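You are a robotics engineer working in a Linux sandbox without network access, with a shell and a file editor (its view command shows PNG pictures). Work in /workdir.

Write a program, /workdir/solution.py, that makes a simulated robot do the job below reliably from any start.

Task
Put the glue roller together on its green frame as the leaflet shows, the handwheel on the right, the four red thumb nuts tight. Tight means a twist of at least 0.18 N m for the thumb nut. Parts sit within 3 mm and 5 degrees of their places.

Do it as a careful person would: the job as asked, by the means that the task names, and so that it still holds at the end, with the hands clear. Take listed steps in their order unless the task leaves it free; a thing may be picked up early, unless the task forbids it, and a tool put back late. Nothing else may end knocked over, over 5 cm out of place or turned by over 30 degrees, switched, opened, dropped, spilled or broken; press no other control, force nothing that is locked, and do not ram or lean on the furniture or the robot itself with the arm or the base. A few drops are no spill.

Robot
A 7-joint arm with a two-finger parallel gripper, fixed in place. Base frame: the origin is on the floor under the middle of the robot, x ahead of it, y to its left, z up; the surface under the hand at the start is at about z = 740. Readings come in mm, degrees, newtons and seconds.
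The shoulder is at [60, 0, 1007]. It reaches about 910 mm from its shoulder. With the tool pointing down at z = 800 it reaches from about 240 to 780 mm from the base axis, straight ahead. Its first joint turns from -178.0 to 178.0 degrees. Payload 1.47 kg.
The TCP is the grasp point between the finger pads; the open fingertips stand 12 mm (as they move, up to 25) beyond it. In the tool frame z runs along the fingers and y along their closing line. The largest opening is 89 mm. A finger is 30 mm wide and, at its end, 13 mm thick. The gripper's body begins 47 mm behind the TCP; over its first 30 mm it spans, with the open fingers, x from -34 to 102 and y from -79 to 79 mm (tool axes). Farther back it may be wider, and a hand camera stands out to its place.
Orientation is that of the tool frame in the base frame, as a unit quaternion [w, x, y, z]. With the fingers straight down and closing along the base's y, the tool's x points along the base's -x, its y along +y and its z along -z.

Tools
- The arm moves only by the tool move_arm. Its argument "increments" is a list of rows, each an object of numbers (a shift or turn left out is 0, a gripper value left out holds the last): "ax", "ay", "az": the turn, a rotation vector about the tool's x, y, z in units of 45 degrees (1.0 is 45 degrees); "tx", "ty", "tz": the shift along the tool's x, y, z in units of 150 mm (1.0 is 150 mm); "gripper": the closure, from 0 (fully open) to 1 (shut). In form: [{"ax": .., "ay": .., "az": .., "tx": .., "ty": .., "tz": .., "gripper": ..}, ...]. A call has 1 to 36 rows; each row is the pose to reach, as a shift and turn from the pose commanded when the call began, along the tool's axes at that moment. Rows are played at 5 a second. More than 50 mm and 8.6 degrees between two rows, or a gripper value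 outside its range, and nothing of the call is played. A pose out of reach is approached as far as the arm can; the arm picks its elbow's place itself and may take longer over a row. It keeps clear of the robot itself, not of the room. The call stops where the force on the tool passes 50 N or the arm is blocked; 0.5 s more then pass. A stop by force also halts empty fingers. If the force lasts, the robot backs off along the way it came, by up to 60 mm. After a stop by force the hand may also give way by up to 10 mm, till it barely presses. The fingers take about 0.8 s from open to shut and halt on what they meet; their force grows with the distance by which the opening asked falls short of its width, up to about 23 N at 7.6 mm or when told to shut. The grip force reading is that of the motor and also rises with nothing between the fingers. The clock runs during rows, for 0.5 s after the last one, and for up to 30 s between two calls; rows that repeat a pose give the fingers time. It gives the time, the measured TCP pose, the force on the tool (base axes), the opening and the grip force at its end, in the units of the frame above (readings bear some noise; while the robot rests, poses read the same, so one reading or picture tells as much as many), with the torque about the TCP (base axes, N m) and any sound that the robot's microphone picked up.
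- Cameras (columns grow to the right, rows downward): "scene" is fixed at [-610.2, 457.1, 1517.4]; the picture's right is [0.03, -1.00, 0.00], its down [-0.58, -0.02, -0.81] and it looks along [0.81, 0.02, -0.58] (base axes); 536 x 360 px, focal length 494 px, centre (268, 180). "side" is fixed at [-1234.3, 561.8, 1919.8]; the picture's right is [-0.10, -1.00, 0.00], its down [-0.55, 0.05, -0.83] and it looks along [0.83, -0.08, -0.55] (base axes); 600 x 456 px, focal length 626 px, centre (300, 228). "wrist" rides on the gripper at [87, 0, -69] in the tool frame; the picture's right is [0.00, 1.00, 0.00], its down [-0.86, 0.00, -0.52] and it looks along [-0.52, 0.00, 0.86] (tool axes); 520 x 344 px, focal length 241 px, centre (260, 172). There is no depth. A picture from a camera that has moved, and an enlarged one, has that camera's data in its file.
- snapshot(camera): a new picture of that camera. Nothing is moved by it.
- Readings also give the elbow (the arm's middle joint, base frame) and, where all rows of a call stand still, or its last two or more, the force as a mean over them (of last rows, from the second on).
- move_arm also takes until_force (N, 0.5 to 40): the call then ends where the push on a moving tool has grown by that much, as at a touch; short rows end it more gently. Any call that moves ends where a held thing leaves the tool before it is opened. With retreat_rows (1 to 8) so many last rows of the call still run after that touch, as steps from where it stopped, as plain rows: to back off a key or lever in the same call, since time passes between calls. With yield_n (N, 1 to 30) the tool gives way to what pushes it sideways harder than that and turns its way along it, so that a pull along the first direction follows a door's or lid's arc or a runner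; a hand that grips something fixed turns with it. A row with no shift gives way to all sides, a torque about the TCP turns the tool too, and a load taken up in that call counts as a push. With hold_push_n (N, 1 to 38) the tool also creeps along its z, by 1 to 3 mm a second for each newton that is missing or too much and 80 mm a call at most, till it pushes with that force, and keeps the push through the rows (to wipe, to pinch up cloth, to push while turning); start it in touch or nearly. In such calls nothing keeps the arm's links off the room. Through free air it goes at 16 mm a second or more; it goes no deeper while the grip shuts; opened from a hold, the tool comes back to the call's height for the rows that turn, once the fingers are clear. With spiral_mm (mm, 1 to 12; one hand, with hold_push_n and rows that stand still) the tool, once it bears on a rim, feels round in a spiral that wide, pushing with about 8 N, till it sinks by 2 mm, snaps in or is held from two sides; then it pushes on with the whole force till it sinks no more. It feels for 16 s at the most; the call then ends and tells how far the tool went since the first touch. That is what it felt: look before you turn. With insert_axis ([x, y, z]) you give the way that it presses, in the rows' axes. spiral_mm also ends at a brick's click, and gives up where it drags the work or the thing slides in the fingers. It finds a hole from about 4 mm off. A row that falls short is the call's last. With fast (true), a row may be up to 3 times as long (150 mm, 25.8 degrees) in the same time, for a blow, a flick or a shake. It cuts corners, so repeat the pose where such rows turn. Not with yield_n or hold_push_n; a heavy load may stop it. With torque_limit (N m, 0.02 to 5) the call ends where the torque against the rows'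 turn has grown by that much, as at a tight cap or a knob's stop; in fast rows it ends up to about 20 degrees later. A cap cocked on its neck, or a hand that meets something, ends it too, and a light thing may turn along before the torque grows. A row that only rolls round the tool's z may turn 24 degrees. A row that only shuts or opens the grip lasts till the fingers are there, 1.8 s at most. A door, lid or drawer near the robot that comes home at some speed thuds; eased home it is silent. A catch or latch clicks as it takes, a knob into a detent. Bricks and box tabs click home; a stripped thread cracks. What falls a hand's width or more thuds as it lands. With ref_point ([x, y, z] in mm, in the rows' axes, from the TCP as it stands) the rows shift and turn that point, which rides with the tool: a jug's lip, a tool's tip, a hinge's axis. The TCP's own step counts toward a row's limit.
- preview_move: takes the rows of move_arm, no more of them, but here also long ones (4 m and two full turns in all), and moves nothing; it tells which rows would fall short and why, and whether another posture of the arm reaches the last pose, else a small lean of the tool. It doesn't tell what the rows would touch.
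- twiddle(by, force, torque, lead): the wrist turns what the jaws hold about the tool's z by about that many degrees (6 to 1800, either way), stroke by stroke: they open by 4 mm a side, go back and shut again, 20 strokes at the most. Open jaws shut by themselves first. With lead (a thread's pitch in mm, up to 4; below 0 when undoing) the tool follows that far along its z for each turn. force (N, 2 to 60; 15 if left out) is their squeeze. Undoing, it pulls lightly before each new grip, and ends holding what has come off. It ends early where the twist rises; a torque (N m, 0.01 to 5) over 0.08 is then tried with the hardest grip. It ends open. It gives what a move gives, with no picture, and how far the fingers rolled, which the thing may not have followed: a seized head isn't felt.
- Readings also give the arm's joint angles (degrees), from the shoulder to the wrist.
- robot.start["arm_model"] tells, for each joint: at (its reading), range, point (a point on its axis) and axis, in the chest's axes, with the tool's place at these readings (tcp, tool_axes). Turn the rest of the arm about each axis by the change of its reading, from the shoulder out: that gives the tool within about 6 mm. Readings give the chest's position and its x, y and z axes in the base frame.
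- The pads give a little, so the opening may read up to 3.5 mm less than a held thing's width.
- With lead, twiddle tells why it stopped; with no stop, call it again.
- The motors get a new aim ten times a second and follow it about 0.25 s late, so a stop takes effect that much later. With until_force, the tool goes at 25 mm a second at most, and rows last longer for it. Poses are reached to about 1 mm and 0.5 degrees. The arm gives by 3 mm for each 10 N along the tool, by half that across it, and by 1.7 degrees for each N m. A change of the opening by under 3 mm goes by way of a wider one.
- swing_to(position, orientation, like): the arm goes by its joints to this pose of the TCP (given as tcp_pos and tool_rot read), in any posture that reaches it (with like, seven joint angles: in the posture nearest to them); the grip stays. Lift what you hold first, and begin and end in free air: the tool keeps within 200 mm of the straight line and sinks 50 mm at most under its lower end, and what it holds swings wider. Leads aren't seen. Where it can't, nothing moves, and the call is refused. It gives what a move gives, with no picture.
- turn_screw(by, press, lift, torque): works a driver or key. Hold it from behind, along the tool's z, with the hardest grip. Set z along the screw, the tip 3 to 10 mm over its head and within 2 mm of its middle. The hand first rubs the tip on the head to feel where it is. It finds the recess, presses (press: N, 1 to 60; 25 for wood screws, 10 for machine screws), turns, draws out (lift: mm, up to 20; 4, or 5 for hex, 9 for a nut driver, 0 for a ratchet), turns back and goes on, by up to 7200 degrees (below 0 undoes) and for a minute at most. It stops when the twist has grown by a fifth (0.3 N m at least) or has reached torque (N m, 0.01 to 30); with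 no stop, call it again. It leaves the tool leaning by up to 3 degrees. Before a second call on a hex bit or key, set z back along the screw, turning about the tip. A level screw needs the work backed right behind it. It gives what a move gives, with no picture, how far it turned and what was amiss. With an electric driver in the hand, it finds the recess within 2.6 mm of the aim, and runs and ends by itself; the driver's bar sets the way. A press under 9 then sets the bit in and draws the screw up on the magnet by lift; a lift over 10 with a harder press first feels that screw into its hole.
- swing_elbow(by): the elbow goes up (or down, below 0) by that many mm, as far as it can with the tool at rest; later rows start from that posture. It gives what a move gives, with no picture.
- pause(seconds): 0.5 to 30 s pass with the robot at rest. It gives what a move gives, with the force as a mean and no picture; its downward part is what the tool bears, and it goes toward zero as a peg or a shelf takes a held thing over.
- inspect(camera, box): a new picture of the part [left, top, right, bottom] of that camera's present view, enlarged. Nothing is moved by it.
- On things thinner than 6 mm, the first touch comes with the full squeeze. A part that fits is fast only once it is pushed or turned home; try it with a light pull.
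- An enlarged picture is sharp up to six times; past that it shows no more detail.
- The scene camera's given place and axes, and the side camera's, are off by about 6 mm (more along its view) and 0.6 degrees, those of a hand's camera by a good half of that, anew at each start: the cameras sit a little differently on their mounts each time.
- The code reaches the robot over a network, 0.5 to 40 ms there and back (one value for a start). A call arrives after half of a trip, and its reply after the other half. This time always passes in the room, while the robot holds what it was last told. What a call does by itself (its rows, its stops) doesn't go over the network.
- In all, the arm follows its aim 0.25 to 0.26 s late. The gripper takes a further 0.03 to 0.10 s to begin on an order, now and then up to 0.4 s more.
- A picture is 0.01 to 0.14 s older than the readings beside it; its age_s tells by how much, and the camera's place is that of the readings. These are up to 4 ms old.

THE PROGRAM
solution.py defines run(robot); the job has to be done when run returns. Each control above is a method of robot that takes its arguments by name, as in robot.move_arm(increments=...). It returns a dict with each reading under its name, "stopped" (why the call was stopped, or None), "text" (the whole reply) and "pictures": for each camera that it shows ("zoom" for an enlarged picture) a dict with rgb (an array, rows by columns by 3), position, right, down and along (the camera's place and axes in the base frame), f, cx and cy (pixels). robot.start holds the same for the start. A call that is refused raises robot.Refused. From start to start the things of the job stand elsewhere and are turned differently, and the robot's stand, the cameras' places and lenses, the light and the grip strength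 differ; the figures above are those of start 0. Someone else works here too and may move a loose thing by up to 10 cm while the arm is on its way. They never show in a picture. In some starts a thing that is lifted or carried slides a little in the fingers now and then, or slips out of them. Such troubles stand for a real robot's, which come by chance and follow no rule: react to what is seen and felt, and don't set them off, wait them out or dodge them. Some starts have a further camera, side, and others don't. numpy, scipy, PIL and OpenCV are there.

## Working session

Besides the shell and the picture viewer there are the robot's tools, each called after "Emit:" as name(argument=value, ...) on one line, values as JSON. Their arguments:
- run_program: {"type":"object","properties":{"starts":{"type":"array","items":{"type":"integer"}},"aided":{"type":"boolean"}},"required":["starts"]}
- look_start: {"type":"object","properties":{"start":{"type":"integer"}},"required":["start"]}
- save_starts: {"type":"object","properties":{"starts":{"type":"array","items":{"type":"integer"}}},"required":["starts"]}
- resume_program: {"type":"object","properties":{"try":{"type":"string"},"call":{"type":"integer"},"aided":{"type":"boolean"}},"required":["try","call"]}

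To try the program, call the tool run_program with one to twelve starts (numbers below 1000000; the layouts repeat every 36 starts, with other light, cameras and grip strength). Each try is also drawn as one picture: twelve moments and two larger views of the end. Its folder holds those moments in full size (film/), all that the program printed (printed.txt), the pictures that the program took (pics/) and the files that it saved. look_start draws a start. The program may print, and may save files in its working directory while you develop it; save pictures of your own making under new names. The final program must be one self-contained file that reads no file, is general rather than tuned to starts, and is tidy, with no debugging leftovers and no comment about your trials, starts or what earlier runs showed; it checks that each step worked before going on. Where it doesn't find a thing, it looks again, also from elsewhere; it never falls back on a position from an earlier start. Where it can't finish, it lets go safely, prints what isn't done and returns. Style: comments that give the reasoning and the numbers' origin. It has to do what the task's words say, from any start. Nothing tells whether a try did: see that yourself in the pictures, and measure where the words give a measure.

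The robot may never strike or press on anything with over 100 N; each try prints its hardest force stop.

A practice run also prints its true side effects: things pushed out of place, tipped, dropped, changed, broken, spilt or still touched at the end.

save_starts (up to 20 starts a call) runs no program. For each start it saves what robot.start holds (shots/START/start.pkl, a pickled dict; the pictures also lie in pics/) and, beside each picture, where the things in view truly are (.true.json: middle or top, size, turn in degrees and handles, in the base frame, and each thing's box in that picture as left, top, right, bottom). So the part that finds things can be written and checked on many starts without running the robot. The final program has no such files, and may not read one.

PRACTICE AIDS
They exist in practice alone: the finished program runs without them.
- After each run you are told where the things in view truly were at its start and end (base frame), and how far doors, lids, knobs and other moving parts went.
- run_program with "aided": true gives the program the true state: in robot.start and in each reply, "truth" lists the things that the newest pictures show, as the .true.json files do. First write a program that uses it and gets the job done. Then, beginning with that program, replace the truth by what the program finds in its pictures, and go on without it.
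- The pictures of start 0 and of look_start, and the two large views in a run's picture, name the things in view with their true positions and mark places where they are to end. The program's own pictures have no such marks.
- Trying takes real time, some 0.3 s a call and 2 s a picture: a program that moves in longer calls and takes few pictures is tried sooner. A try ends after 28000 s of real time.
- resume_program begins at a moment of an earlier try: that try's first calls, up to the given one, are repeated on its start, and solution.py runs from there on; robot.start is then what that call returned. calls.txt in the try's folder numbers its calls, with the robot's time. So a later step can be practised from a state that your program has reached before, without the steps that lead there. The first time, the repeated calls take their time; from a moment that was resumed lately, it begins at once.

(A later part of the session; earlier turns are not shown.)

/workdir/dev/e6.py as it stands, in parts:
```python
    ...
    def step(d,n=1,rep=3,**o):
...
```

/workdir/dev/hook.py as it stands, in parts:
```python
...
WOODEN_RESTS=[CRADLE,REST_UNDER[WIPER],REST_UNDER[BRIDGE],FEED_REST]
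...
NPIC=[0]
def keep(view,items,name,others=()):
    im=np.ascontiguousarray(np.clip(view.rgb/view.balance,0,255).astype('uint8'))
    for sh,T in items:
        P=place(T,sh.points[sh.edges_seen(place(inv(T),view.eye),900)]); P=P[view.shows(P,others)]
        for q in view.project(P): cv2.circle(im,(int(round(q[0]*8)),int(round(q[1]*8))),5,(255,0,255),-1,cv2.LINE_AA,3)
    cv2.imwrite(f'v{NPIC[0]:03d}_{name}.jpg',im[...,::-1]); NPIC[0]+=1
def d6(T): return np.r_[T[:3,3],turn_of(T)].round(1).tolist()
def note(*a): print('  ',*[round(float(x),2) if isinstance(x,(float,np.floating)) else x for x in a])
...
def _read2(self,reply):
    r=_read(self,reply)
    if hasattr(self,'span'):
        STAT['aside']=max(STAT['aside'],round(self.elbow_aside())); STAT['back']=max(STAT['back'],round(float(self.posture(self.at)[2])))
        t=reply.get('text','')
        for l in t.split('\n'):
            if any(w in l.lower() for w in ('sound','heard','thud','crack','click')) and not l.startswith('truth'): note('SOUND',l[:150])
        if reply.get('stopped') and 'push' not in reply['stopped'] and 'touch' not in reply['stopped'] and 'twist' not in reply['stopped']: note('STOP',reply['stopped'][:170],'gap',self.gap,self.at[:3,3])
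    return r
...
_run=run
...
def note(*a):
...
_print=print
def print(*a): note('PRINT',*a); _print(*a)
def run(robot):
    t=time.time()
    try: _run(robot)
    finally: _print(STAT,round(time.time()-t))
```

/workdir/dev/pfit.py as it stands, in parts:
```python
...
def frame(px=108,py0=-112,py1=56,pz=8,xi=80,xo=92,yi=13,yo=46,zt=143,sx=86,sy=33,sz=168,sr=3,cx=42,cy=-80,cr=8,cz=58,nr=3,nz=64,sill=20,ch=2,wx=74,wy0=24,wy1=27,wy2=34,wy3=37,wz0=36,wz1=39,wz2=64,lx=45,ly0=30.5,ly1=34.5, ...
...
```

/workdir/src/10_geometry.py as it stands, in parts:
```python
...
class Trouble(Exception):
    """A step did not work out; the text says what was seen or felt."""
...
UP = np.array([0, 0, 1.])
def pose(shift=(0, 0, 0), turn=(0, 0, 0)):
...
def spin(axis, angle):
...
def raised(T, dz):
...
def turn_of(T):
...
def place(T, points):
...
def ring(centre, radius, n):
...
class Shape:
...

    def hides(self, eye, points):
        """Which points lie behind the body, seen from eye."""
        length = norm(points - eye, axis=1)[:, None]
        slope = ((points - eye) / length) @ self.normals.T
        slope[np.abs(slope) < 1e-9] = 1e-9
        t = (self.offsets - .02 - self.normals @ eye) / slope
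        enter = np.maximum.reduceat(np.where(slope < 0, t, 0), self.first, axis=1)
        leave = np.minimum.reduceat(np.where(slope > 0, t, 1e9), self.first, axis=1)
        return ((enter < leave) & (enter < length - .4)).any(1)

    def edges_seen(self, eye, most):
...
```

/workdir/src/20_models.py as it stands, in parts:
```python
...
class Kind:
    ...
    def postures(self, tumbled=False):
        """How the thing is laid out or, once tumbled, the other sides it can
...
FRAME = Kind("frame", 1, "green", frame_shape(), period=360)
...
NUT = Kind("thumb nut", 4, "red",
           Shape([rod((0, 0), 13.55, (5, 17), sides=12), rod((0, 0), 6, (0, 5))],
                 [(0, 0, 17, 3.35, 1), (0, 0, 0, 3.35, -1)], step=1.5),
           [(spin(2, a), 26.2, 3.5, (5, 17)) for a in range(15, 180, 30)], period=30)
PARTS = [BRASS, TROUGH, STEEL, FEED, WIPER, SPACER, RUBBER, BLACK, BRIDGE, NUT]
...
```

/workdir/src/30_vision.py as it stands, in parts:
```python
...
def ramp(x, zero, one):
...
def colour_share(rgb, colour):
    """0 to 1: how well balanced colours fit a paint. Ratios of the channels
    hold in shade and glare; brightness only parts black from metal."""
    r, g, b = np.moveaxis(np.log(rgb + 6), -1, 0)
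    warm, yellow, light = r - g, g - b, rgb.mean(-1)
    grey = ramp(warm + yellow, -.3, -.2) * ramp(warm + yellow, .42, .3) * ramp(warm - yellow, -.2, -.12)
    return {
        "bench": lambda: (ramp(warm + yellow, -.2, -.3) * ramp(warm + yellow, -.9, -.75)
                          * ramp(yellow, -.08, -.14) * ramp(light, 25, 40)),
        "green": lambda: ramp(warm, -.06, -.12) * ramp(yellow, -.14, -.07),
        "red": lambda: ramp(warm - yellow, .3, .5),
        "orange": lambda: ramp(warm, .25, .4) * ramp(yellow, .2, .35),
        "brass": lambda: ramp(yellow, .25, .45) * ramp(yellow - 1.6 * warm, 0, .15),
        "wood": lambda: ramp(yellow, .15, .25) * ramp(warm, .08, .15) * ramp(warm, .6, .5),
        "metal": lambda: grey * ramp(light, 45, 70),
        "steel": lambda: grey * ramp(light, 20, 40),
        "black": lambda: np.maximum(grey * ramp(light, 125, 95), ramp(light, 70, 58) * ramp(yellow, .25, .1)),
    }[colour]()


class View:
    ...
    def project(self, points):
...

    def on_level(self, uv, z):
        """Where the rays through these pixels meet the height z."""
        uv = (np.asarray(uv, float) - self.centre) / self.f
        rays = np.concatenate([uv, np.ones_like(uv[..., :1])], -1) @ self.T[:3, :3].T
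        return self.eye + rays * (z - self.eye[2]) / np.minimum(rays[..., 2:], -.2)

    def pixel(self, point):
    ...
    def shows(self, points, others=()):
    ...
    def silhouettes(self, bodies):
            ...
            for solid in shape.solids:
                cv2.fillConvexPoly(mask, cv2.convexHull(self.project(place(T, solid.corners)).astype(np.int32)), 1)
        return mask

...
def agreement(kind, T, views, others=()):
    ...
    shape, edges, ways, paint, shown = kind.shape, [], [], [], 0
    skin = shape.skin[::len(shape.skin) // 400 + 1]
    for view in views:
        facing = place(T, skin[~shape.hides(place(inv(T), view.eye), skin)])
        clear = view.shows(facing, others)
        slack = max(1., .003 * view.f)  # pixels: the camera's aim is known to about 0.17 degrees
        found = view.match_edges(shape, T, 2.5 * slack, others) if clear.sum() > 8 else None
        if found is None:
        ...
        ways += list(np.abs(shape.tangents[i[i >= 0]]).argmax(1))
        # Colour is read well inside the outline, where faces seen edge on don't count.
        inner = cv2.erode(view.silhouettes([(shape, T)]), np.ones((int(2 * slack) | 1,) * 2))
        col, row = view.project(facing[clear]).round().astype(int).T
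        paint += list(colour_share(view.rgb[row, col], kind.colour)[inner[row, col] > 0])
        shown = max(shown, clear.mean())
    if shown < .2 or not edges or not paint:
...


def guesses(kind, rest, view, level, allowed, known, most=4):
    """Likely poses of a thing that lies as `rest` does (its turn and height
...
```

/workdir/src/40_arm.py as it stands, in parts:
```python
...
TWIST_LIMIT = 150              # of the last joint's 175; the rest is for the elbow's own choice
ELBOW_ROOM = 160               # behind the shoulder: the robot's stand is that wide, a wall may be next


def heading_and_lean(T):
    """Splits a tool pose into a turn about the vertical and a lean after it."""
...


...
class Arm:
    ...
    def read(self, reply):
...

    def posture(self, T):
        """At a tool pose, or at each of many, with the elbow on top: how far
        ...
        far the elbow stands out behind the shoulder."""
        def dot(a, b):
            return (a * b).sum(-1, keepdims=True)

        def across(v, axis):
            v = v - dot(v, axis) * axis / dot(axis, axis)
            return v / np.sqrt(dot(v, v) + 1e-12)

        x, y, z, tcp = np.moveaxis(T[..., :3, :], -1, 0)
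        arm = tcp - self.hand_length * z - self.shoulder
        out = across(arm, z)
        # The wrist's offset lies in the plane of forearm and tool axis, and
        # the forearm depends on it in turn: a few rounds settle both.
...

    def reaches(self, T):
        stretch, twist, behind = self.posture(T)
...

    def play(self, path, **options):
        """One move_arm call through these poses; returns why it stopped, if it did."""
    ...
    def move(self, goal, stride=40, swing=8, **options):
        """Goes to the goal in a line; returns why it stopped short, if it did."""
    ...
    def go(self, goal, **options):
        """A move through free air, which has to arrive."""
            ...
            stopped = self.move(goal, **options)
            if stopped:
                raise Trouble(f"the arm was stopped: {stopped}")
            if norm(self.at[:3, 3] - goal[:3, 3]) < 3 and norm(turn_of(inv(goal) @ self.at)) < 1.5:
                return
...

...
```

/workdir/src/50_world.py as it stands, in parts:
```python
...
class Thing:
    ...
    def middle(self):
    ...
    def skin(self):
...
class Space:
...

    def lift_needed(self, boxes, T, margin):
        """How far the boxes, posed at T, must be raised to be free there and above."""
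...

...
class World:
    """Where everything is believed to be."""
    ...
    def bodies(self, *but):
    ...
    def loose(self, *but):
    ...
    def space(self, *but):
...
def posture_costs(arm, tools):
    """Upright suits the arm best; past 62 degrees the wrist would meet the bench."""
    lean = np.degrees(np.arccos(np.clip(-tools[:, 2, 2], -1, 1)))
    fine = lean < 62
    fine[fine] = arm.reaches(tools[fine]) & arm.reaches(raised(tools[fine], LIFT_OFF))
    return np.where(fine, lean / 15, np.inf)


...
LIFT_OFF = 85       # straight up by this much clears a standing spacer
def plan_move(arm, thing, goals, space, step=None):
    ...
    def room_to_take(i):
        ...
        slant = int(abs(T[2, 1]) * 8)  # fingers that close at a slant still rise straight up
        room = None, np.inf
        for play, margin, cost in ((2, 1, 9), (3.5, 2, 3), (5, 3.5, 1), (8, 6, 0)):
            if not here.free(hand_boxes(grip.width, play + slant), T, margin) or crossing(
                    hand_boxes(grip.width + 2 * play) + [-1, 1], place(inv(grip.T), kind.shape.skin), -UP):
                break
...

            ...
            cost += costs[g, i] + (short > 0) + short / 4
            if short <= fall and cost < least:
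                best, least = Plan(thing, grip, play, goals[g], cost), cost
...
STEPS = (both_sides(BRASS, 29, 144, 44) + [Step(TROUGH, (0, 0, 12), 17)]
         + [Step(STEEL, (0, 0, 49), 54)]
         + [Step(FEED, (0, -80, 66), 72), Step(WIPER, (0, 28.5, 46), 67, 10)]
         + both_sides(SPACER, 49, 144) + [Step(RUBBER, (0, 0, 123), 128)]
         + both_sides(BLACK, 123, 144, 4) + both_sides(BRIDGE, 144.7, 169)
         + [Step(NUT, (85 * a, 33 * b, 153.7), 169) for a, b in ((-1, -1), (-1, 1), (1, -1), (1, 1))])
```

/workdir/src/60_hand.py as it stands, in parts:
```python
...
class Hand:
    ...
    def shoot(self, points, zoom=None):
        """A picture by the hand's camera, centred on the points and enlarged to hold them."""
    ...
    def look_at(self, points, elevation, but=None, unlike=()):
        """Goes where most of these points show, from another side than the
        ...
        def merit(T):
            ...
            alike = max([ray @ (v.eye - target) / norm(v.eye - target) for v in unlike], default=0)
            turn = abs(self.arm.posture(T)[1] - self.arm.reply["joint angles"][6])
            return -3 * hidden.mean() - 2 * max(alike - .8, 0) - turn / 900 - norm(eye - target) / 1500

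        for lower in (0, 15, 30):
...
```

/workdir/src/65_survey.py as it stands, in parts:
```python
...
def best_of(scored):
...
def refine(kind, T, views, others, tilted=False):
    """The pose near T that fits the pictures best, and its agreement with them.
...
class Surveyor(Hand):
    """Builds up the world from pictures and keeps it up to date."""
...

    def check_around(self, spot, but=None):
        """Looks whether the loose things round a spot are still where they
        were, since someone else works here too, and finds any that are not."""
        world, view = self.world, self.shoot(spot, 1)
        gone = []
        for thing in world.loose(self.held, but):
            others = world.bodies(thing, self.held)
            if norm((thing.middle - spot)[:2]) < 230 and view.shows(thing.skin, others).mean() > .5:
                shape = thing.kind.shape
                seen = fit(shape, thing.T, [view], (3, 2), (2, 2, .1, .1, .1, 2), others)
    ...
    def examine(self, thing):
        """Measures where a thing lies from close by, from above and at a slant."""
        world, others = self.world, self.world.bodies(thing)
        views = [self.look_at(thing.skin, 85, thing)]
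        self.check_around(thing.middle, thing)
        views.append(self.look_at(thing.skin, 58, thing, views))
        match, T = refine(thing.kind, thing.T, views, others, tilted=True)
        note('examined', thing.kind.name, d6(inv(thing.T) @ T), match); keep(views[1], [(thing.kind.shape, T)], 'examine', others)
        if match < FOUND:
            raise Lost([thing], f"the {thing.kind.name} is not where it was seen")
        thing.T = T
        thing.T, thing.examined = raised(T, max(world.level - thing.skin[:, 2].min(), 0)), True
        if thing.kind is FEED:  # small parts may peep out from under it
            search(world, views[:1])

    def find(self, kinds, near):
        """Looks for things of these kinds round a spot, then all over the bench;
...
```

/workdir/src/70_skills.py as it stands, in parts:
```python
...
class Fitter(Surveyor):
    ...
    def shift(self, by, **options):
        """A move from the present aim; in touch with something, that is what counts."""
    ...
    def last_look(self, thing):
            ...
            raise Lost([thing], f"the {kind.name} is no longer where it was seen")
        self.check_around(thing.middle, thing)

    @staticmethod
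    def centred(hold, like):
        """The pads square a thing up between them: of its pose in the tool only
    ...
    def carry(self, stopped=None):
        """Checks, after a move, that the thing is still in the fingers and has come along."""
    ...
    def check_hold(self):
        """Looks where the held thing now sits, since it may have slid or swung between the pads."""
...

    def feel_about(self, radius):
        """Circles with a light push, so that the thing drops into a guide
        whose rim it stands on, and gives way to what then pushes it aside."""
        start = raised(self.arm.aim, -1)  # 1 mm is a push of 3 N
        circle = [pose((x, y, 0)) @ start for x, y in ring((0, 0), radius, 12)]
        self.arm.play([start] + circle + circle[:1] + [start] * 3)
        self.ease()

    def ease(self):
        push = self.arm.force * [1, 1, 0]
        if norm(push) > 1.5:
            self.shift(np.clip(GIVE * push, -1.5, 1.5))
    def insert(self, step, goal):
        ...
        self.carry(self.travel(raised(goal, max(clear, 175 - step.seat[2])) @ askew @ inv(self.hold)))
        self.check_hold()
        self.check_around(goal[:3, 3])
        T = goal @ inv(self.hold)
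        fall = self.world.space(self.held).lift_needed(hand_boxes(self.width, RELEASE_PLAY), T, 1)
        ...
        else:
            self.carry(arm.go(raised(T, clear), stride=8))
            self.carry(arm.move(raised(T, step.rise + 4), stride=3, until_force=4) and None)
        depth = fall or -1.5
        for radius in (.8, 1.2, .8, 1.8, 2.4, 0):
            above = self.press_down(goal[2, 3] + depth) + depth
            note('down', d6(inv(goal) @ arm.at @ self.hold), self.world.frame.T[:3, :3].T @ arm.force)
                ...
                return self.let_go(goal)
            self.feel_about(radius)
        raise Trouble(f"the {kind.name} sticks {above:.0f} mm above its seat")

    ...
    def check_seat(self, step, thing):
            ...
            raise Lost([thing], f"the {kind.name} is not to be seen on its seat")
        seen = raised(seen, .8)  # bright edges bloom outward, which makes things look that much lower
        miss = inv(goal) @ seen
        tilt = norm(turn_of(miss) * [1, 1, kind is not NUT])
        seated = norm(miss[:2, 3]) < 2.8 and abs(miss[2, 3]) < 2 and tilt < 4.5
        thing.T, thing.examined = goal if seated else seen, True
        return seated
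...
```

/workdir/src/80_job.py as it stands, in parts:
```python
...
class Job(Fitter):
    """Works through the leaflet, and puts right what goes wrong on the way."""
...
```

```bash
cd /workdir
python - <<'E'
import re
def sub(f,a,b,n=1):
    s=open(f).read(); assert s.count(a)>=1,(f,a); open(f,'w').write(s.replace(a,b) if n==0 else s.replace(a,b,n))
sub('src/10_geometry.py','''    def hides(self, eye, points):
        """Which points lie behind the body, seen from eye."""
        length = norm(points - eye, axis=1)[:, None]
        slope = ((points - eye) / length) @ self.normals.T
        slope[np.abs(slope) < 1e-9] = 1e-9
        t = (self.offsets - .02 - self.normals @ eye) / slope
        enter = np.maximum.reduceat(np.where(slope < 0, t, 0), self.first, axis=1)
        leave = np.minimum.reduceat(np.where(slope > 0, t, 1e9), self.first, axis=1)
        return ((enter < leave) & (enter < length - .4)).any(1)
''','''    def first_hit(self, eye, rays):
        """How far each ray goes from eye till it meets the body; a million if it misses."""
        slope = rays @ self.normals.T
        slope[np.abs(slope) < 1e-9] = 1e-9
        t = (self.offsets - .02 - self.normals @ eye) / slope
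        enter = np.maximum.reduceat(np.where(slope < 0, t, 0), self.first, axis=1)
        leave = np.minimum.reduceat(np.where(slope > 0, t, 1e6), self.first, axis=1)
        return np.where(enter < leave, enter, 1e6).min(1)

    def hides(self, eye, points):
        """Which points lie behind the body, seen from eye."""
        length = norm(points - eye, axis=1)
        return self.first_hit(eye, (points - eye) / length[:, None]) < length - .4
''')
sub('src/30_vision.py','''"orange": lambda: ramp(warm, .25, .4) * ramp(yellow, .2, .35),''','''"orange": lambda: ramp(warm, .25, .4) * ramp(yellow, .13, .25),''')
sub('src/30_vision.py','''    def on_level(self, uv, z):
        """Where the rays through these pixels meet the height z."""
        uv = (np.asarray(uv, float) - self.centre) / self.f
        rays = np.concatenate([uv, np.ones_like(uv[..., :1])], -1) @ self.T[:3, :3].T
        return self.eye + rays * (z - self.eye[2]) / np.minimum(rays[..., 2:], -.2)
''','''    def rays(self, uv):
        uv = (np.asarray(uv, float) - self.centre) / self.f
        rays = np.concatenate([uv, np.ones_like(uv[..., :1])], -1) @ self.T[:3, :3].T
        return rays / norm(rays, axis=-1, keepdims=True)

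    def on_level(self, uv, z):
        """Where the rays through these pixels meet the height z."""
        rays = self.rays(uv)
        return self.eye + rays * (z - self.eye[2]) / np.minimum(rays[..., 2:], -.15)
''')
sub('src/30_vision.py','''                cv2.fillConvexPoly(mask, cv2.convexHull(self.project(place(T, solid.corners)).astype(np.int32)), 1)
''','''                corners = self.project(place(T, solid.corners)).round().astype(np.int32)
                cv2.fillConvexPoly(mask, cv2.convexHull(corners), 1)
''')
sub('src/30_vision.py','''    skin = shape.skin[::len(shape.skin) // 400 + 1]
    for view in views:
        facing = place(T, skin[~shape.hides(place(inv(T), view.eye), skin)])
        clear = view.shows(facing, others)
''','''    skin = shape.skin[::len(shape.skin) // 200 + 1]
    for view in views:
        eye = place(inv(T), view.eye)
        clear = view.shows(place(T, skin[~shape.hides(eye, skin)]), others)
''')
sub('src/30_vision.py','''if clear.sum() > 8 else None''','''if clear.sum() > 4 else None''')
sub('src/30_vision.py','''        # Colour is read well inside the outline, where faces seen edge on don't count.
        inner = cv2.erode(view.silhouettes([(shape, T)]), np.ones((int(2 * slack) | 1,) * 2))
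        col, row = view.project(facing[clear]).round().astype(int).T
        paint += list(colour_share(view.rgb[row, col], kind.colour)[inner[row, col] > 0])
''','''        # Colour is read well inside the outline, where nothing else is in front.
        inner = cv2.findNonZero(cv2.erode(view.silhouettes([(shape, T)]), np.ones((int(2 * slack + 1) | 1,) * 2)))
        if inner is not None:
            uv = inner[::len(inner) // 150 + 1].reshape(-1, 2)
            rays = view.rays(uv)
            depth = shape.first_hit(eye, rays @ T[:3, :3])
            col, row = uv[view.shows(view.eye + rays * depth[:, None], others)].T
            paint += list(colour_share(view.rgb[row, col], kind.colour))
''')
# arm
s=open('src/40_arm.py').read()
a=s.index('    def posture(self, T):'); b=s.index('    def reaches(self, T):')
s=s[:a]+'''    def skeleton(self, T):
        """At a tool pose, or at each of many, with the elbow on top: where wrist
        and elbow are from the shoulder, and the way from the wrist to the tool's axis."""
        z = T[..., :3, 2]
        hand = T[..., :3, 3] - self.hand_length * z - self.shoulder
        out = across(hand, z)
        # The wrist's offset lies in the plane of forearm and tool axis, and
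        # the forearm depends on it in turn: a few rounds settle both.
        for _ in range(4):
            wrist = hand - self.wrist_offset * out
            bend = np.sqrt(np.maximum(self.span ** 2 - dot(wrist, wrist), 0)) / 2
            elbow = .46 * wrist + across(UP, wrist) * bend  # the upper arm is 46 % of the span
            out = across(wrist - elbow, z)
        return wrist, elbow, out

    def posture(self, T):
        """How far the arm is stretched there (1 is straight), the last joint's
        angle, and how far the elbow stands out behind the shoulder."""
        wrist, elbow, out = self.skeleton(T)
        twist = -np.degrees(np.arctan2(dot(out, T[..., :3, 1]), dot(out, T[..., :3, 0])))
        return norm(wrist, axis=-1) / self.span, twist[..., 0], -dot(elbow, across(wrist, UP))[..., 0]

    def clears(self, T, space):
        """Whether the forearm is free at a tool pose; it comes low when the tool leans outward."""
        wrist, elbow, _ = self.skeleton(T)
        return space.distance_to_line(self.shoulder + wrist, self.shoulder + elbow) > FOREARM_ROOM

'''+s[b:]
s=s.replace('''def heading_and_lean(T):''','''def dot(a, b):
    return (a * b).sum(-1, keepdims=True)


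def across(v, axis):
    """The direction of what is left of v square to the axis."""
    v = v - dot(v, axis) * axis / dot(axis, axis)
    return v / np.sqrt(dot(v, v) + 1e-12)


def heading_and_lean(T):''')
s=s.replace('''ELBOW_ROOM = 160 ''','''FOREARM_ROOM = 90              # the wrist's housing reaches 71 mm from its middle
ELBOW_ROOM = 160 ''')
s=s.replace('''            if stopped:
                raise Trouble(f"the arm was stopped: {stopped}")
            if norm(''','''            # An arm that lags while its elbow shifts is told as blocked too, but by nothing.
            if stopped and not ("blocked;" in stopped and norm(self.force) < 8):
                raise Trouble(f"the arm was stopped: {stopped}")
            if norm(''')
open('src/40_arm.py','w').write(s)
sub('src/50_world.py','''    def lift_needed(self, boxes, T, margin):''','''    def distance_to_line(self, a, b):
        """From the nearest of the points that stand high enough to matter."""
        points = self.points[self.points[:, 2] > min(a[2], b[2]) - FOREARM_ROOM] - a
        share = np.clip(points @ (b - a) / norm(b - a) ** 2, 0, 1)
        return norm(points - share[:, None] * (b - a), axis=1).min(initial=np.inf)

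    def lift_needed(self, boxes, T, margin):''')
sub('src/50_world.py','''    """Upright suits the arm best; past 62 degrees the wrist would meet the bench."""
    lean = np.degrees(np.arccos(np.clip(-tools[:, 2, 2], -1, 1)))
    fine = lean < 62
    fine[fine] = arm.reaches(tools[fine]) & arm.reaches(raised(tools[fine], LIFT_OFF))
    return np.where(fine, lean / 15, np.inf)
''','''    """Upright and untwisted suits the arm best; past 62 degrees of lean the wrist would meet the bench."""
    lean = np.degrees(np.arccos(np.clip(-tools[:, 2, 2], -1, 1)))
    fine = lean < 62
    fine[fine] = arm.reaches(tools[fine]) & arm.reaches(raised(tools[fine], LIFT_OFF))
    costs = np.full(len(tools), np.inf)
    costs[fine] = lean[fine] / 15 + (arm.posture(tools[fine])[1] / 120) ** 2
    return costs
''')
sub('src/50_world.py','''        room = None, np.inf
        for play''','''        room = None, np.inf
        if not arm.clears(T, space):
            return room
        for play''')
sub('src/50_world.py','''            if short <= fall and cost < least:''','''            if short <= fall and cost < least and arm.clears(raised(goals[g], short) @ grip.T, space):''')
sub('src/60_hand.py','''            turn = abs(self.arm.posture(T)[1] - self.arm.reply["joint angles"][6])
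            return -3 * hidden.mean() - 2 * max(alike - .8, 0) - turn / 900 - norm(eye - target) / 1500
''','''            twist = self.arm.posture(T)[1]
            effort = abs(twist - self.arm.reply["joint angles"][6]) / 1500 + (twist / 400) ** 2
            return -3 * hidden.mean() - 2 * max(alike - .8, 0) - effort - norm(eye - target) / 1500
''')
E
cat dev/st2.sh dev/stest.py dev/ptest.py; ./dev/st2.sh runs/017_start6 runs/019_start{38,44,47,58,61,68,71}
```

```text
export OMP_NUM_THREADS=1 OPENBLAS_NUM_THREADS=1
a=(); b=(); i=0; for d in "$@"; do if ((i%2)); then b+=($d); else a+=($d); fi; i=$((i+1)); done
python3 dev/stest.py "${a[@]}" > /tmp/o1 2>&1 & python3 dev/stest.py "${b[@]}" > /tmp/o2 2>&1; wait; cat /tmp/o1 /tmp/o2
exec(open('/workdir/dev/off.py').read())
import re
for d in sys.argv[1:]:
    s=int(re.search(r'start(\d+)',d).group(1))%36
    W,views=load_scan(d); t=time.time(); search(W,views); add_rests(W,views); t=time.time()-t
    F=W.frame.T; out=[]; used=set()
    for tr in allT[s]:
        if tr['name'] not in KINDS: continue
        k=KINDS[tr['name']]; c=[x for x in W.things if x.kind is k]
        if not c: out.append('MISSING '+k.name); continue
        x=min(c,key=lambda x:norm(x.middle-tr['centre'])); used.add(id(x)); e=x.middle-tr['centre']; a=(bearing(x.T[:,0])-tr['yaw']+k.period/2)%k.period-k.period/2
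        if norm(e)>2.5 or abs(a)>4 or x.match<.75: out.append(f"{k.name[:6]} e{e.round(1)} a{a:.0f} m{x.match:.2f} tilt{np.degrees(np.arccos(abs(x.T[2,2]))):.0f}")
    ex=[f"{x.kind.name[:6]}{place(inv(F),x.middle).round()[:2]} {getattr(x,'match',0):.2f}" for x in W.things if id(x) not in used]
    print(d,s,f'{t:.0f}s',len(W.things),'|',' | '.join(out),'\n     extra:',' '.join(ex))
exec(open('/workdir/dev/off.py').read())
class R: pass
for s in eval(sys.argv[1]):
    r=R(); r.start=pickle.load(open(f'shots/{s}/start.pkl','rb')); arm=Arm(r)
    F=frame_of(allT[s]); W=true_world(allT[s],F); out=[]; t0=time.time()
    W.leaflet[(BENCH_GRID[0,:,0]>-575)&(BENCH_GRID[0,:,0]<-140)]=158; W.top=np.array([[-620,620],[-160,270.]])
    for t in W.loose():
        if t.kind is FEED and t.T[2,3]>742: t.T[2,3]=757.5
    for st in STEPS:
        if not [t for t in W.loose() if t.kind is st.kind]: continue
        for k in range(5):
            t=time.time()
            try: p,final=plan_step(arm,W,st)
            except Trouble as e:
                th=[t for t in W.loose() if t.kind is st.kind][0]; out.append(f'FAIL {st.kind.name[:5]} at {place(inv(F),th.middle)[:2].round()}'); th.T=F@pose(st.seat); th.home=True; break
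            th=p.thing; T=th.T@p.grip.T; T2=p.goal@p.grip.T
            if not final or p.cost>30 or len(sys.argv)>2: out.append(f"{st.kind.name[:5]}:{'seat' if final else 'park '+th.kind.name[:5]} {place(inv(F),th.middle)[:2].round().astype(int)}->{place(inv(F),p.goal[:3,3])[:2].round().astype(int)} c{p.cost:.0f} p{p.play} w{p.grip.width:.0f} l{np.degrees(np.arccos(min(1,-T[2,2]))):.0f} {time.time()-t:.0f}s")
            th.T=p.goal; th.aside=True
            if final: th.home=True; break
        else: out.append('LOOP')
    print(s,f'{time.time()-t0:.0f}s',' | '.join(out),flush=True)bash: ./dev/st2.sh: Permission denied
```

```bash
cd /workdir; bash dev/st2.sh runs/017_start6 runs/019_start{38,44,47,58,61,68,71}
```

```text
runs/017_start6 6 31s 21 | thumb  e[-61.8 -20.7  -1.6] a2 m0.95 tilt0 
     extra: thumb [266. 225.] 0.96 roller[-280.  -81.] 0.00 roller[-280.    6.] 0.00 wiper [ -0. 120.] 0.00 bridge[360. 100.] 0.00 feed t[400. -45.] 0.00
runs/019_start44 8 31s 22 | thumb  e[ 0.9  2.4 -1.5] a2 m0.79 tilt0 
     extra: thumb [194. 186.] 0.93 roller[-280.  -81.] 0.00 roller[-280.    5.] 0.00 wiper [  0. 119.] 0.00 bridge[360. 100.] 0.00 feed t[400. -46.] 0.00
runs/019_start58 22 32s 22 |  
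     extra: thumb [226. 118.] 0.97 roller[-280.  -80.] 0.00 roller[-280.    6.] 0.00 wiper [  0. 120.] 0.00 bridge[360.  99.] 0.00 feed t[400. -46.] 0.00
runs/019_start68 32 27s 22 |  
     extra: thumb [233. 112.] 0.85 roller[-280.  -80.] 0.00 roller[-280.    6.] 0.00 wiper [ -0. 120.] 0.00 bridge[366. 100.] 0.00 feed t[400. -46.] 0.00
runs/019_start38 2 30s 22 |  
     extra: thumb [190.  28.] 0.92 roller[-280.  -80.] 0.00 roller[-280.    6.] 0.00 wiper [ -0. 120.] 0.00 bridge[360. 100.] 0.00 feed t[400. -45.] 0.00
runs/019_start47 11 30s 22 |  
     extra: thumb [309. -10.] 0.97 roller[-280.  -81.] 0.00 roller[-280.    6.] 0.00 wiper [ -0. 120.] 0.00 bridge[360. 100.] 0.00 feed t[400. -46.] 0.00
runs/019_start61 25 25s 22 |  
     extra: thumb [215. 214.] 0.94 roller[-280.  -81.] 0.00 roller[-280.    5.] 0.00 wiper [  0. 119.] 0.00 bridge[360. 100.] 0.00 feed t[400. -46.] 0.00
runs/019_start71 35 29s 22 |  
     extra: thumb [212. 156.] 0.97 roller[-280.  -81.] 0.00 roller[-280.    5.] 0.00 wiper [ -0. 119.] 0.00 bridge[360.  99.] 0.00 feed t[400. -46.] 0.00
```

```bash
cd /workdir; python - <<'E'
def sub(f,a,b,n=1):
    s=open(f).read(); assert s.count(a)>=1,(f,a); open(f,'w').write(s.replace(a,b) if n==0 else s.replace(a,b,n))
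sub('src/65_survey.py','''        self.check_around(thing.middle, thing)
        views.append(self.look_at(thing.skin, 58, thing, views))
        match, T = refine(thing.kind, thing.T, views, others, tilted=True)
''','''        views.append(self.look_at(thing.skin, 58, thing, views))
        tries = [refine(kind, thing.T, views, others, tilted=True)]
        if tries[0][0] < .92 and kind.radius < 25:  # a small part looks much alike on any side
            known = views[0].silhouettes(others)
            for rest in kind.postures() + kind.postures(tumbled=True):
                for _, T in guesses(kind, rest, views[0], world.level,
                                    lambda spots: norm(spots - thing.middle[:2], axis=1) < 20, known, most=1):
                    about = pose(place(T, kind.shape.middle))
                    tries += [refine(kind, P, views, others) for P in (T, about @ spin(2, 180) @ inv(about) @ T)]
        match, T = best_of(tries)
''')
sub('src/65_survey.py','''        world, others = self.world, self.world.bodies(thing)
        views = [self.look_at(thing.skin, 85, thing)]''','''        world, kind, others = self.world, thing.kind, self.world.bodies(thing)
        views = [self.look_at(thing.skin, 85, thing)]''')
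sub('src/65_survey.py','''d6(inv(thing.T) @ T), match); keep(views[1]''','''d6(inv(thing.T) @ T), match, len(tries), d6(inv(world.frame.T) @ T)); keep(views[1]''')
sub('src/65_survey.py','''    def check_around(self, spot, but=None):
        """Looks whether the loose things round a spot are still where they
        were, since someone else works here too, and finds any that are not."""
        world, view = self.world, self.shoot(spot, 1)
        gone = []
        for thing in world.loose(self.held, but):
            others = world.bodies(thing, self.held)
            if norm((thing.middle - spot)[:2]) < 230 and view.shows(thing.skin, others).mean() > .5:
''','''    def check_around(self, target):
        """Looks whether the loose things round one are still where they were."""
        world, view = self.world, self.shoot(target.middle, 1)
        gone = []
        for thing in world.loose(target):
            others = world.bodies(thing)
            if norm((thing.middle - target.middle)[:2]) < 200 and view.shows(thing.skin, others).mean() > .6:
''')
sub('src/70_skills.py','''        self.check_around(thing.middle, thing)
''','''        self.check_around(thing)
''')
sub('src/70_skills.py','''        self.check_hold()
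        self.check_around(goal[:3, 3])
''','''        self.check_hold()
''')
sub('src/70_skills.py','''        self.check_around(goal[:3, 3])
''','')
sub('src/70_skills.py','''    def feel_about(self, radius):
        """Circles with a light push, so that the thing drops into a guide
        whose rim it stands on, and gives way to what then pushes it aside."""
        start = raised(self.arm.aim, -1)  # 1 mm is a push of 3 N
        circle = [pose((x, y, 0)) @ start for x, y in ring((0, 0), radius, 12)]
        self.arm.play([start] + circle + circle[:1] + [start] * 3)
        self.ease()
''','''    def offset_from(self, goal):
        return (self.arm.at @ self.hold - goal)[:3, 3] * [1, 1, 0]

    def home_in(self, goal, height):
        """Brings the held thing to that height over its goal. A move lands up
        to a millimetre or two off, but the readings are true: the last
        stretch is made in steps, each of which takes out the miss of the one before."""
        self.carry(self.arm.go(raised(goal, height + 6) @ inv(self.hold), stride=8))
        for _ in range(3):
            note('home', self.offset_from(goal))
            self.carry(self.shift(-self.offset_from(goal) - 2 * UP, stride=1.5))
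        note('homed', self.offset_from(goal))

    def feel_about(self, radius, back=np.zeros(3)):
        """Shifts by `back` and circles with a light push, so that the thing
        drops into a guide whose rim it stands on."""
        start = pose(back - UP) @ self.arm.aim  # 1 mm is a push of 3 N
        circle = [pose((x, y, 0)) @ start for x, y in ring((0, 0), radius, 12)]
        self.arm.play([start] * 2 + circle + circle[:1] + [start] * 3)
''')
sub('src/70_skills.py','''    def ease(self):
''','''    def ease(self):
        """Gives way to what pushes the held thing aside."""
''')
sub('src/70_skills.py','''            self.carry(arm.go(raised(T, clear), stride=8))
            self.carry(arm.move(raised(T, step.rise + 4), stride=3, until_force=4) and None)
        depth = fall or -1.5
        for radius in (.8, 1.2, .8, 1.8, 2.4, 0):
''','''            self.home_in(goal, step.rise + 4)
        depth = fall or -1.5
        for radius in (.6, .9, 1.3, .6, 1.8, 2.4, 0):
''')
sub('src/70_skills.py','''            self.feel_about(radius)
''','''            on_rim = above > step.rise - 1.5
            self.feel_about(radius, -self.offset_from(goal) * on_rim)
            if not on_rim:
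                self.ease()
''')
sub('src/70_skills.py','''        seen = raised(seen, .8)  # bright edges bloom outward, which makes things look that much lower
        miss = inv(goal) @ seen
        tilt = norm(turn_of(miss) * [1, 1, kind is not NUT])
        seated = norm(miss[:2, 3]) < 2.8 and abs(miss[2, 3]) < 2 and tilt < 4.5
''','''        seen = raised(seen, .5)  # bright edges bloom outward, which makes things look that much lower
        x, y, z = (seen - goal)[:3, 3]
        tilt = norm(turn_of(inv(goal) @ seen) * [1, 1, kind is not NUT])
        seated = np.hypot(x, y) < 2.8 and -3.5 < z < 2 and tilt < 4.5  # the seat itself keeps a part from being low
''')
# hook: checkpoints, timing
s=open('dev/hook.py').read()
s=s.replace("""    cv2.imwrite(f'v{NPIC[0]:03d}_{name}.jpg',im[...,::-1]); NPIC[0]+=1""","""    cv2.imwrite(f'v{NPIC[0]:03d}_{name}.jpg',im[...,::-1]); note('#v',NPIC[0]); NPIC[0]+=1""")
s=s.replace("if reply.get('stopped') and 'push' not in","if reply.get('stopped') and 'as much as was asked' not in reply['stopped'] and 'push' not in")
s=s[:s.index('def run(robot):')]+'''
import io,os
ALLK={k.name:k for k in PARTS+[FRAME]+WOODEN_RESTS}
class Pk(pickle.Pickler):
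    def persistent_id(self,o):
        if isinstance(o,Kind): return ('k',o.name)
        if isinstance(o,Thing): return ('t',id(o),o.__dict__)
def dump_state(job,path):
    W=job.world; th=lambda t:{**t.__dict__,'kind':t.kind.name}
    pickle.dump(dict(frame=th(W.frame),things=[th(t) for t in W.things],world={k:v for k,v in W.__dict__.items() if k not in('frame','things')},
        job={k:v for k,v in job.__dict__.items() if k in('mount','balance','bench','uncovered')},arm={k:v for k,v in job.arm.__dict__.items() if k not in('robot','reply')}),open(path,'wb'))
def load_state(job,path):
    S=pickle.load(open(path,'rb'))
    def th(d):
        t=Thing(ALLK[d['kind']],d['T']); t.__dict__.update({**d,'kind':t.kind}); return t
    job.world=World(th(S['frame'])); job.world.things=[th(d) for d in S['things']]; job.world.__dict__.update(S['world']); job.__dict__.update(S['job']); job.arm.__dict__.update(S['arm'])
class Timed:
    def __init__(s,r): s.r=r; s.t=Counter(); s.n=Counter(); s.start=r.start; s.Refused=r.Refused
    def __getattr__(s,k):
        def f(**a):
            t=time.time()
            try: return getattr(s.r,k)(**a)
            finally: s.t[k]+=time.time()-t; s.n[k]+=1
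        return f
_do=Job.do; SKIP=[0]
def _do2(self,step):
    i=STEPS.index(step)
    if i<SKIP[0]: return
    dump_state(self,f'state{i}.pkl'); note('checkpoint',i,'call',sum(self.robot.n.values()),'real',round(time.time()-T0)); return _do(self,step)
Job.do=_do2
T0=time.time()
def run(robot):
    robot=Timed(robot)
    if 'RESUME' in globals():
        path,SKIP[0],start=RESUME; robot.start={**pickle.load(open(f'/workdir/shots/{start%36}/start.pkl','rb')),**{k:v for k,v in robot.start.items() if k!='pictures'}}
        Surveyor.survey=lambda self:load_state(self,f'/workdir/{path}/state{SKIP[0]}.pkl')
    try: _run(robot)
    finally: _print(STAT,round(time.time()-T0),{k:(robot.n[k],round(v)) for k,v in robot.t.items()})
'''
s=s.replace('''class Pk(pickle.Pickler):
    def persistent_id(self,o):
        if isinstance(o,Kind): return ('k',o.name)
        if isinstance(o,Thing): return ('t',id(o),o.__dict__)
''','')
open('dev/hook.py','w').write(s)
E
cat build.sh; export OMP_NUM_THREADS=1 OPENBLAS_NUM_THREADS=1; (python dev/ptest.py "range(0,36,2)" > /tmp/p1 2>&1 & python dev/ptest.py "range(1,36,2)" > /tmp/p2 2>&1; wait); cat /tmp/p1 /tmp/p2 | sort -n | cut -c1-330
```

```text
#!/bin/bash
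# usage: build.sh [dev files...]  -> solution.py
cd /workdir; cat src/*.py "$@" > solution.py; python3 -m py_compile solution.py
0 16s 
1 15s 
2 18s black:park black [19 81]->[ 236 -128] c11 p5 w34 l0 4s | thumb:park thumb [ 19 237]->[220  64] c15 p8 w26 l30 2s | thumb:park thumb [155 -44]->[252 -96] c8 p8 w26 l0 2s
3 8s 
4 9s 
5 7s 
6 7s 
7 17s brass:park brass [ -78 -132]->[ 268 -128] c8 p8 w34 l20 5s | glue :park glue  [-262  104]->[-484  -64] c6 p8 w2 l0 2s
8 9s thumb:park thumb [147  47]->[220 -32] c9 p5 w26 l0 2s
9 7s 
10 6s 
11 14s brass:park brass [247 218]->[ 524 -128] c9 p8 w20 l30 3s | glue :park glue  [-368   90]->[300 -64] c16 p3.5 w2 l30 1s | thumb:park thumb [128  90]->[220  16] c8 p8 w26 l0 2s | thumb:park thumb [163 150]->[220  16] c9 p8 w26 l10 1s
12 11s brass:park brass [ 57 228]->[ 252 -112] c14 p8 w34 l40 3s
13 12s brass:park brass [192 213]->[ 220 -128] c5 p8 w34 l0 4s
14 8s 
15 11s feed :park feed  [216 217]->[540  48] c12 p8 w11 l20 1s | thumb:park thumb [156   3]->[252 -48] c8 p8 w26 l0 2s | thumb:park thumb [104 225]->[204  96] c11 p8 w26 l10 1s
16 9s glue :park glue  [-228   80]->[540  96] c8 p5 w2 l10 2s
17 7s 
18 6s 
19 10s brass:park brass [ 55 205]->[-484 -128] c10 p5 w34 l10 3s
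20 11s brass:seat [475  -7]->[85  0] c31 p3.5 w20 l40 4s
21 10s glue :park glue  [-203   99]->[-500  -64] c5 p8 w2 l0 3s
22 13s steel:park white [128  -6]->[-484    0] c5 p8 w34 l10 2s | thumb:park thumb [126  50]->[204 128] c14 p3.5 w26 l10 3s
23 6s 
24 9s glue :park glue  [-268  108]->[236  32] c5 p8 w2 l0 2s
25 10s glue :park glue  [-247   82]->[268 -96] c9 p8 w2 l10 2s | thumb:park thumb [165 196]->[204  96] c9 p8 w26 l10 1s
26 13s brass:park brass [199 220]->[540 -96] c9 p8 w34 l30 3s | glue :park glue  [ 11 201]->[540 -64] c9 p8 w2 l20 2s | thumb:park thumb [165 142]->[220  16] c7 p8 w26 l0 1s
27 11s thumb:park thumb [ 22 230]->[172 144] c10 p5 w26 l0 1s
28 8s thumb:park thumb [159   5]->[204 -96] c8 p8 w26 l0 2s
29 15s brass:park brass [-122  107]->[540  16] c15 p5 w34 l40 5s | thumb:park thumb [142 -33]->[252 -32] c11 p8 w26 l10 2s
30 14s steel:park feed  [167   7]->[540  48] c9 p8 w11 l0 1s | black:park black [13 89]->[204 -80] c8 p5 w34 l10 4s
31 12s brass:park brass [188 191]->[ 188 -128] c8 p8 w20 l20 3s | thumb:park thumb [149  42]->[236 -32] c8 p8 w26 l0 2s
32 10s thumb:park thumb [144 -18]->[220 -96] c11 p8 w26 l10 2s
33 11s glue :park glue  [-277   85]->[540  80] c11 p5 w2 l10 2s | thumb:park thumb [-21 181]->[172 144] c8 p8 w26 l0 1s
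34 11s black:park black [  21 -149]->[220 -64] c5 p8 w34 l0 2s
35 17s brass:park brass [221 224]->[540 -96] c7 p8 w20 l10 4s | glue :park glue  [-261   83]->[540 -64] c10 p5 w2 l10 2s | thumb:park thumb [148  20]->[220 -64] c10 p8 w26 l10 2s | thumb:park thumb [115  93]->[220  16] c9 p5 w26 l0 2s
```

```bash
cd /workdir; ./build.sh dev/hook.py
```

```text
(no output)
```

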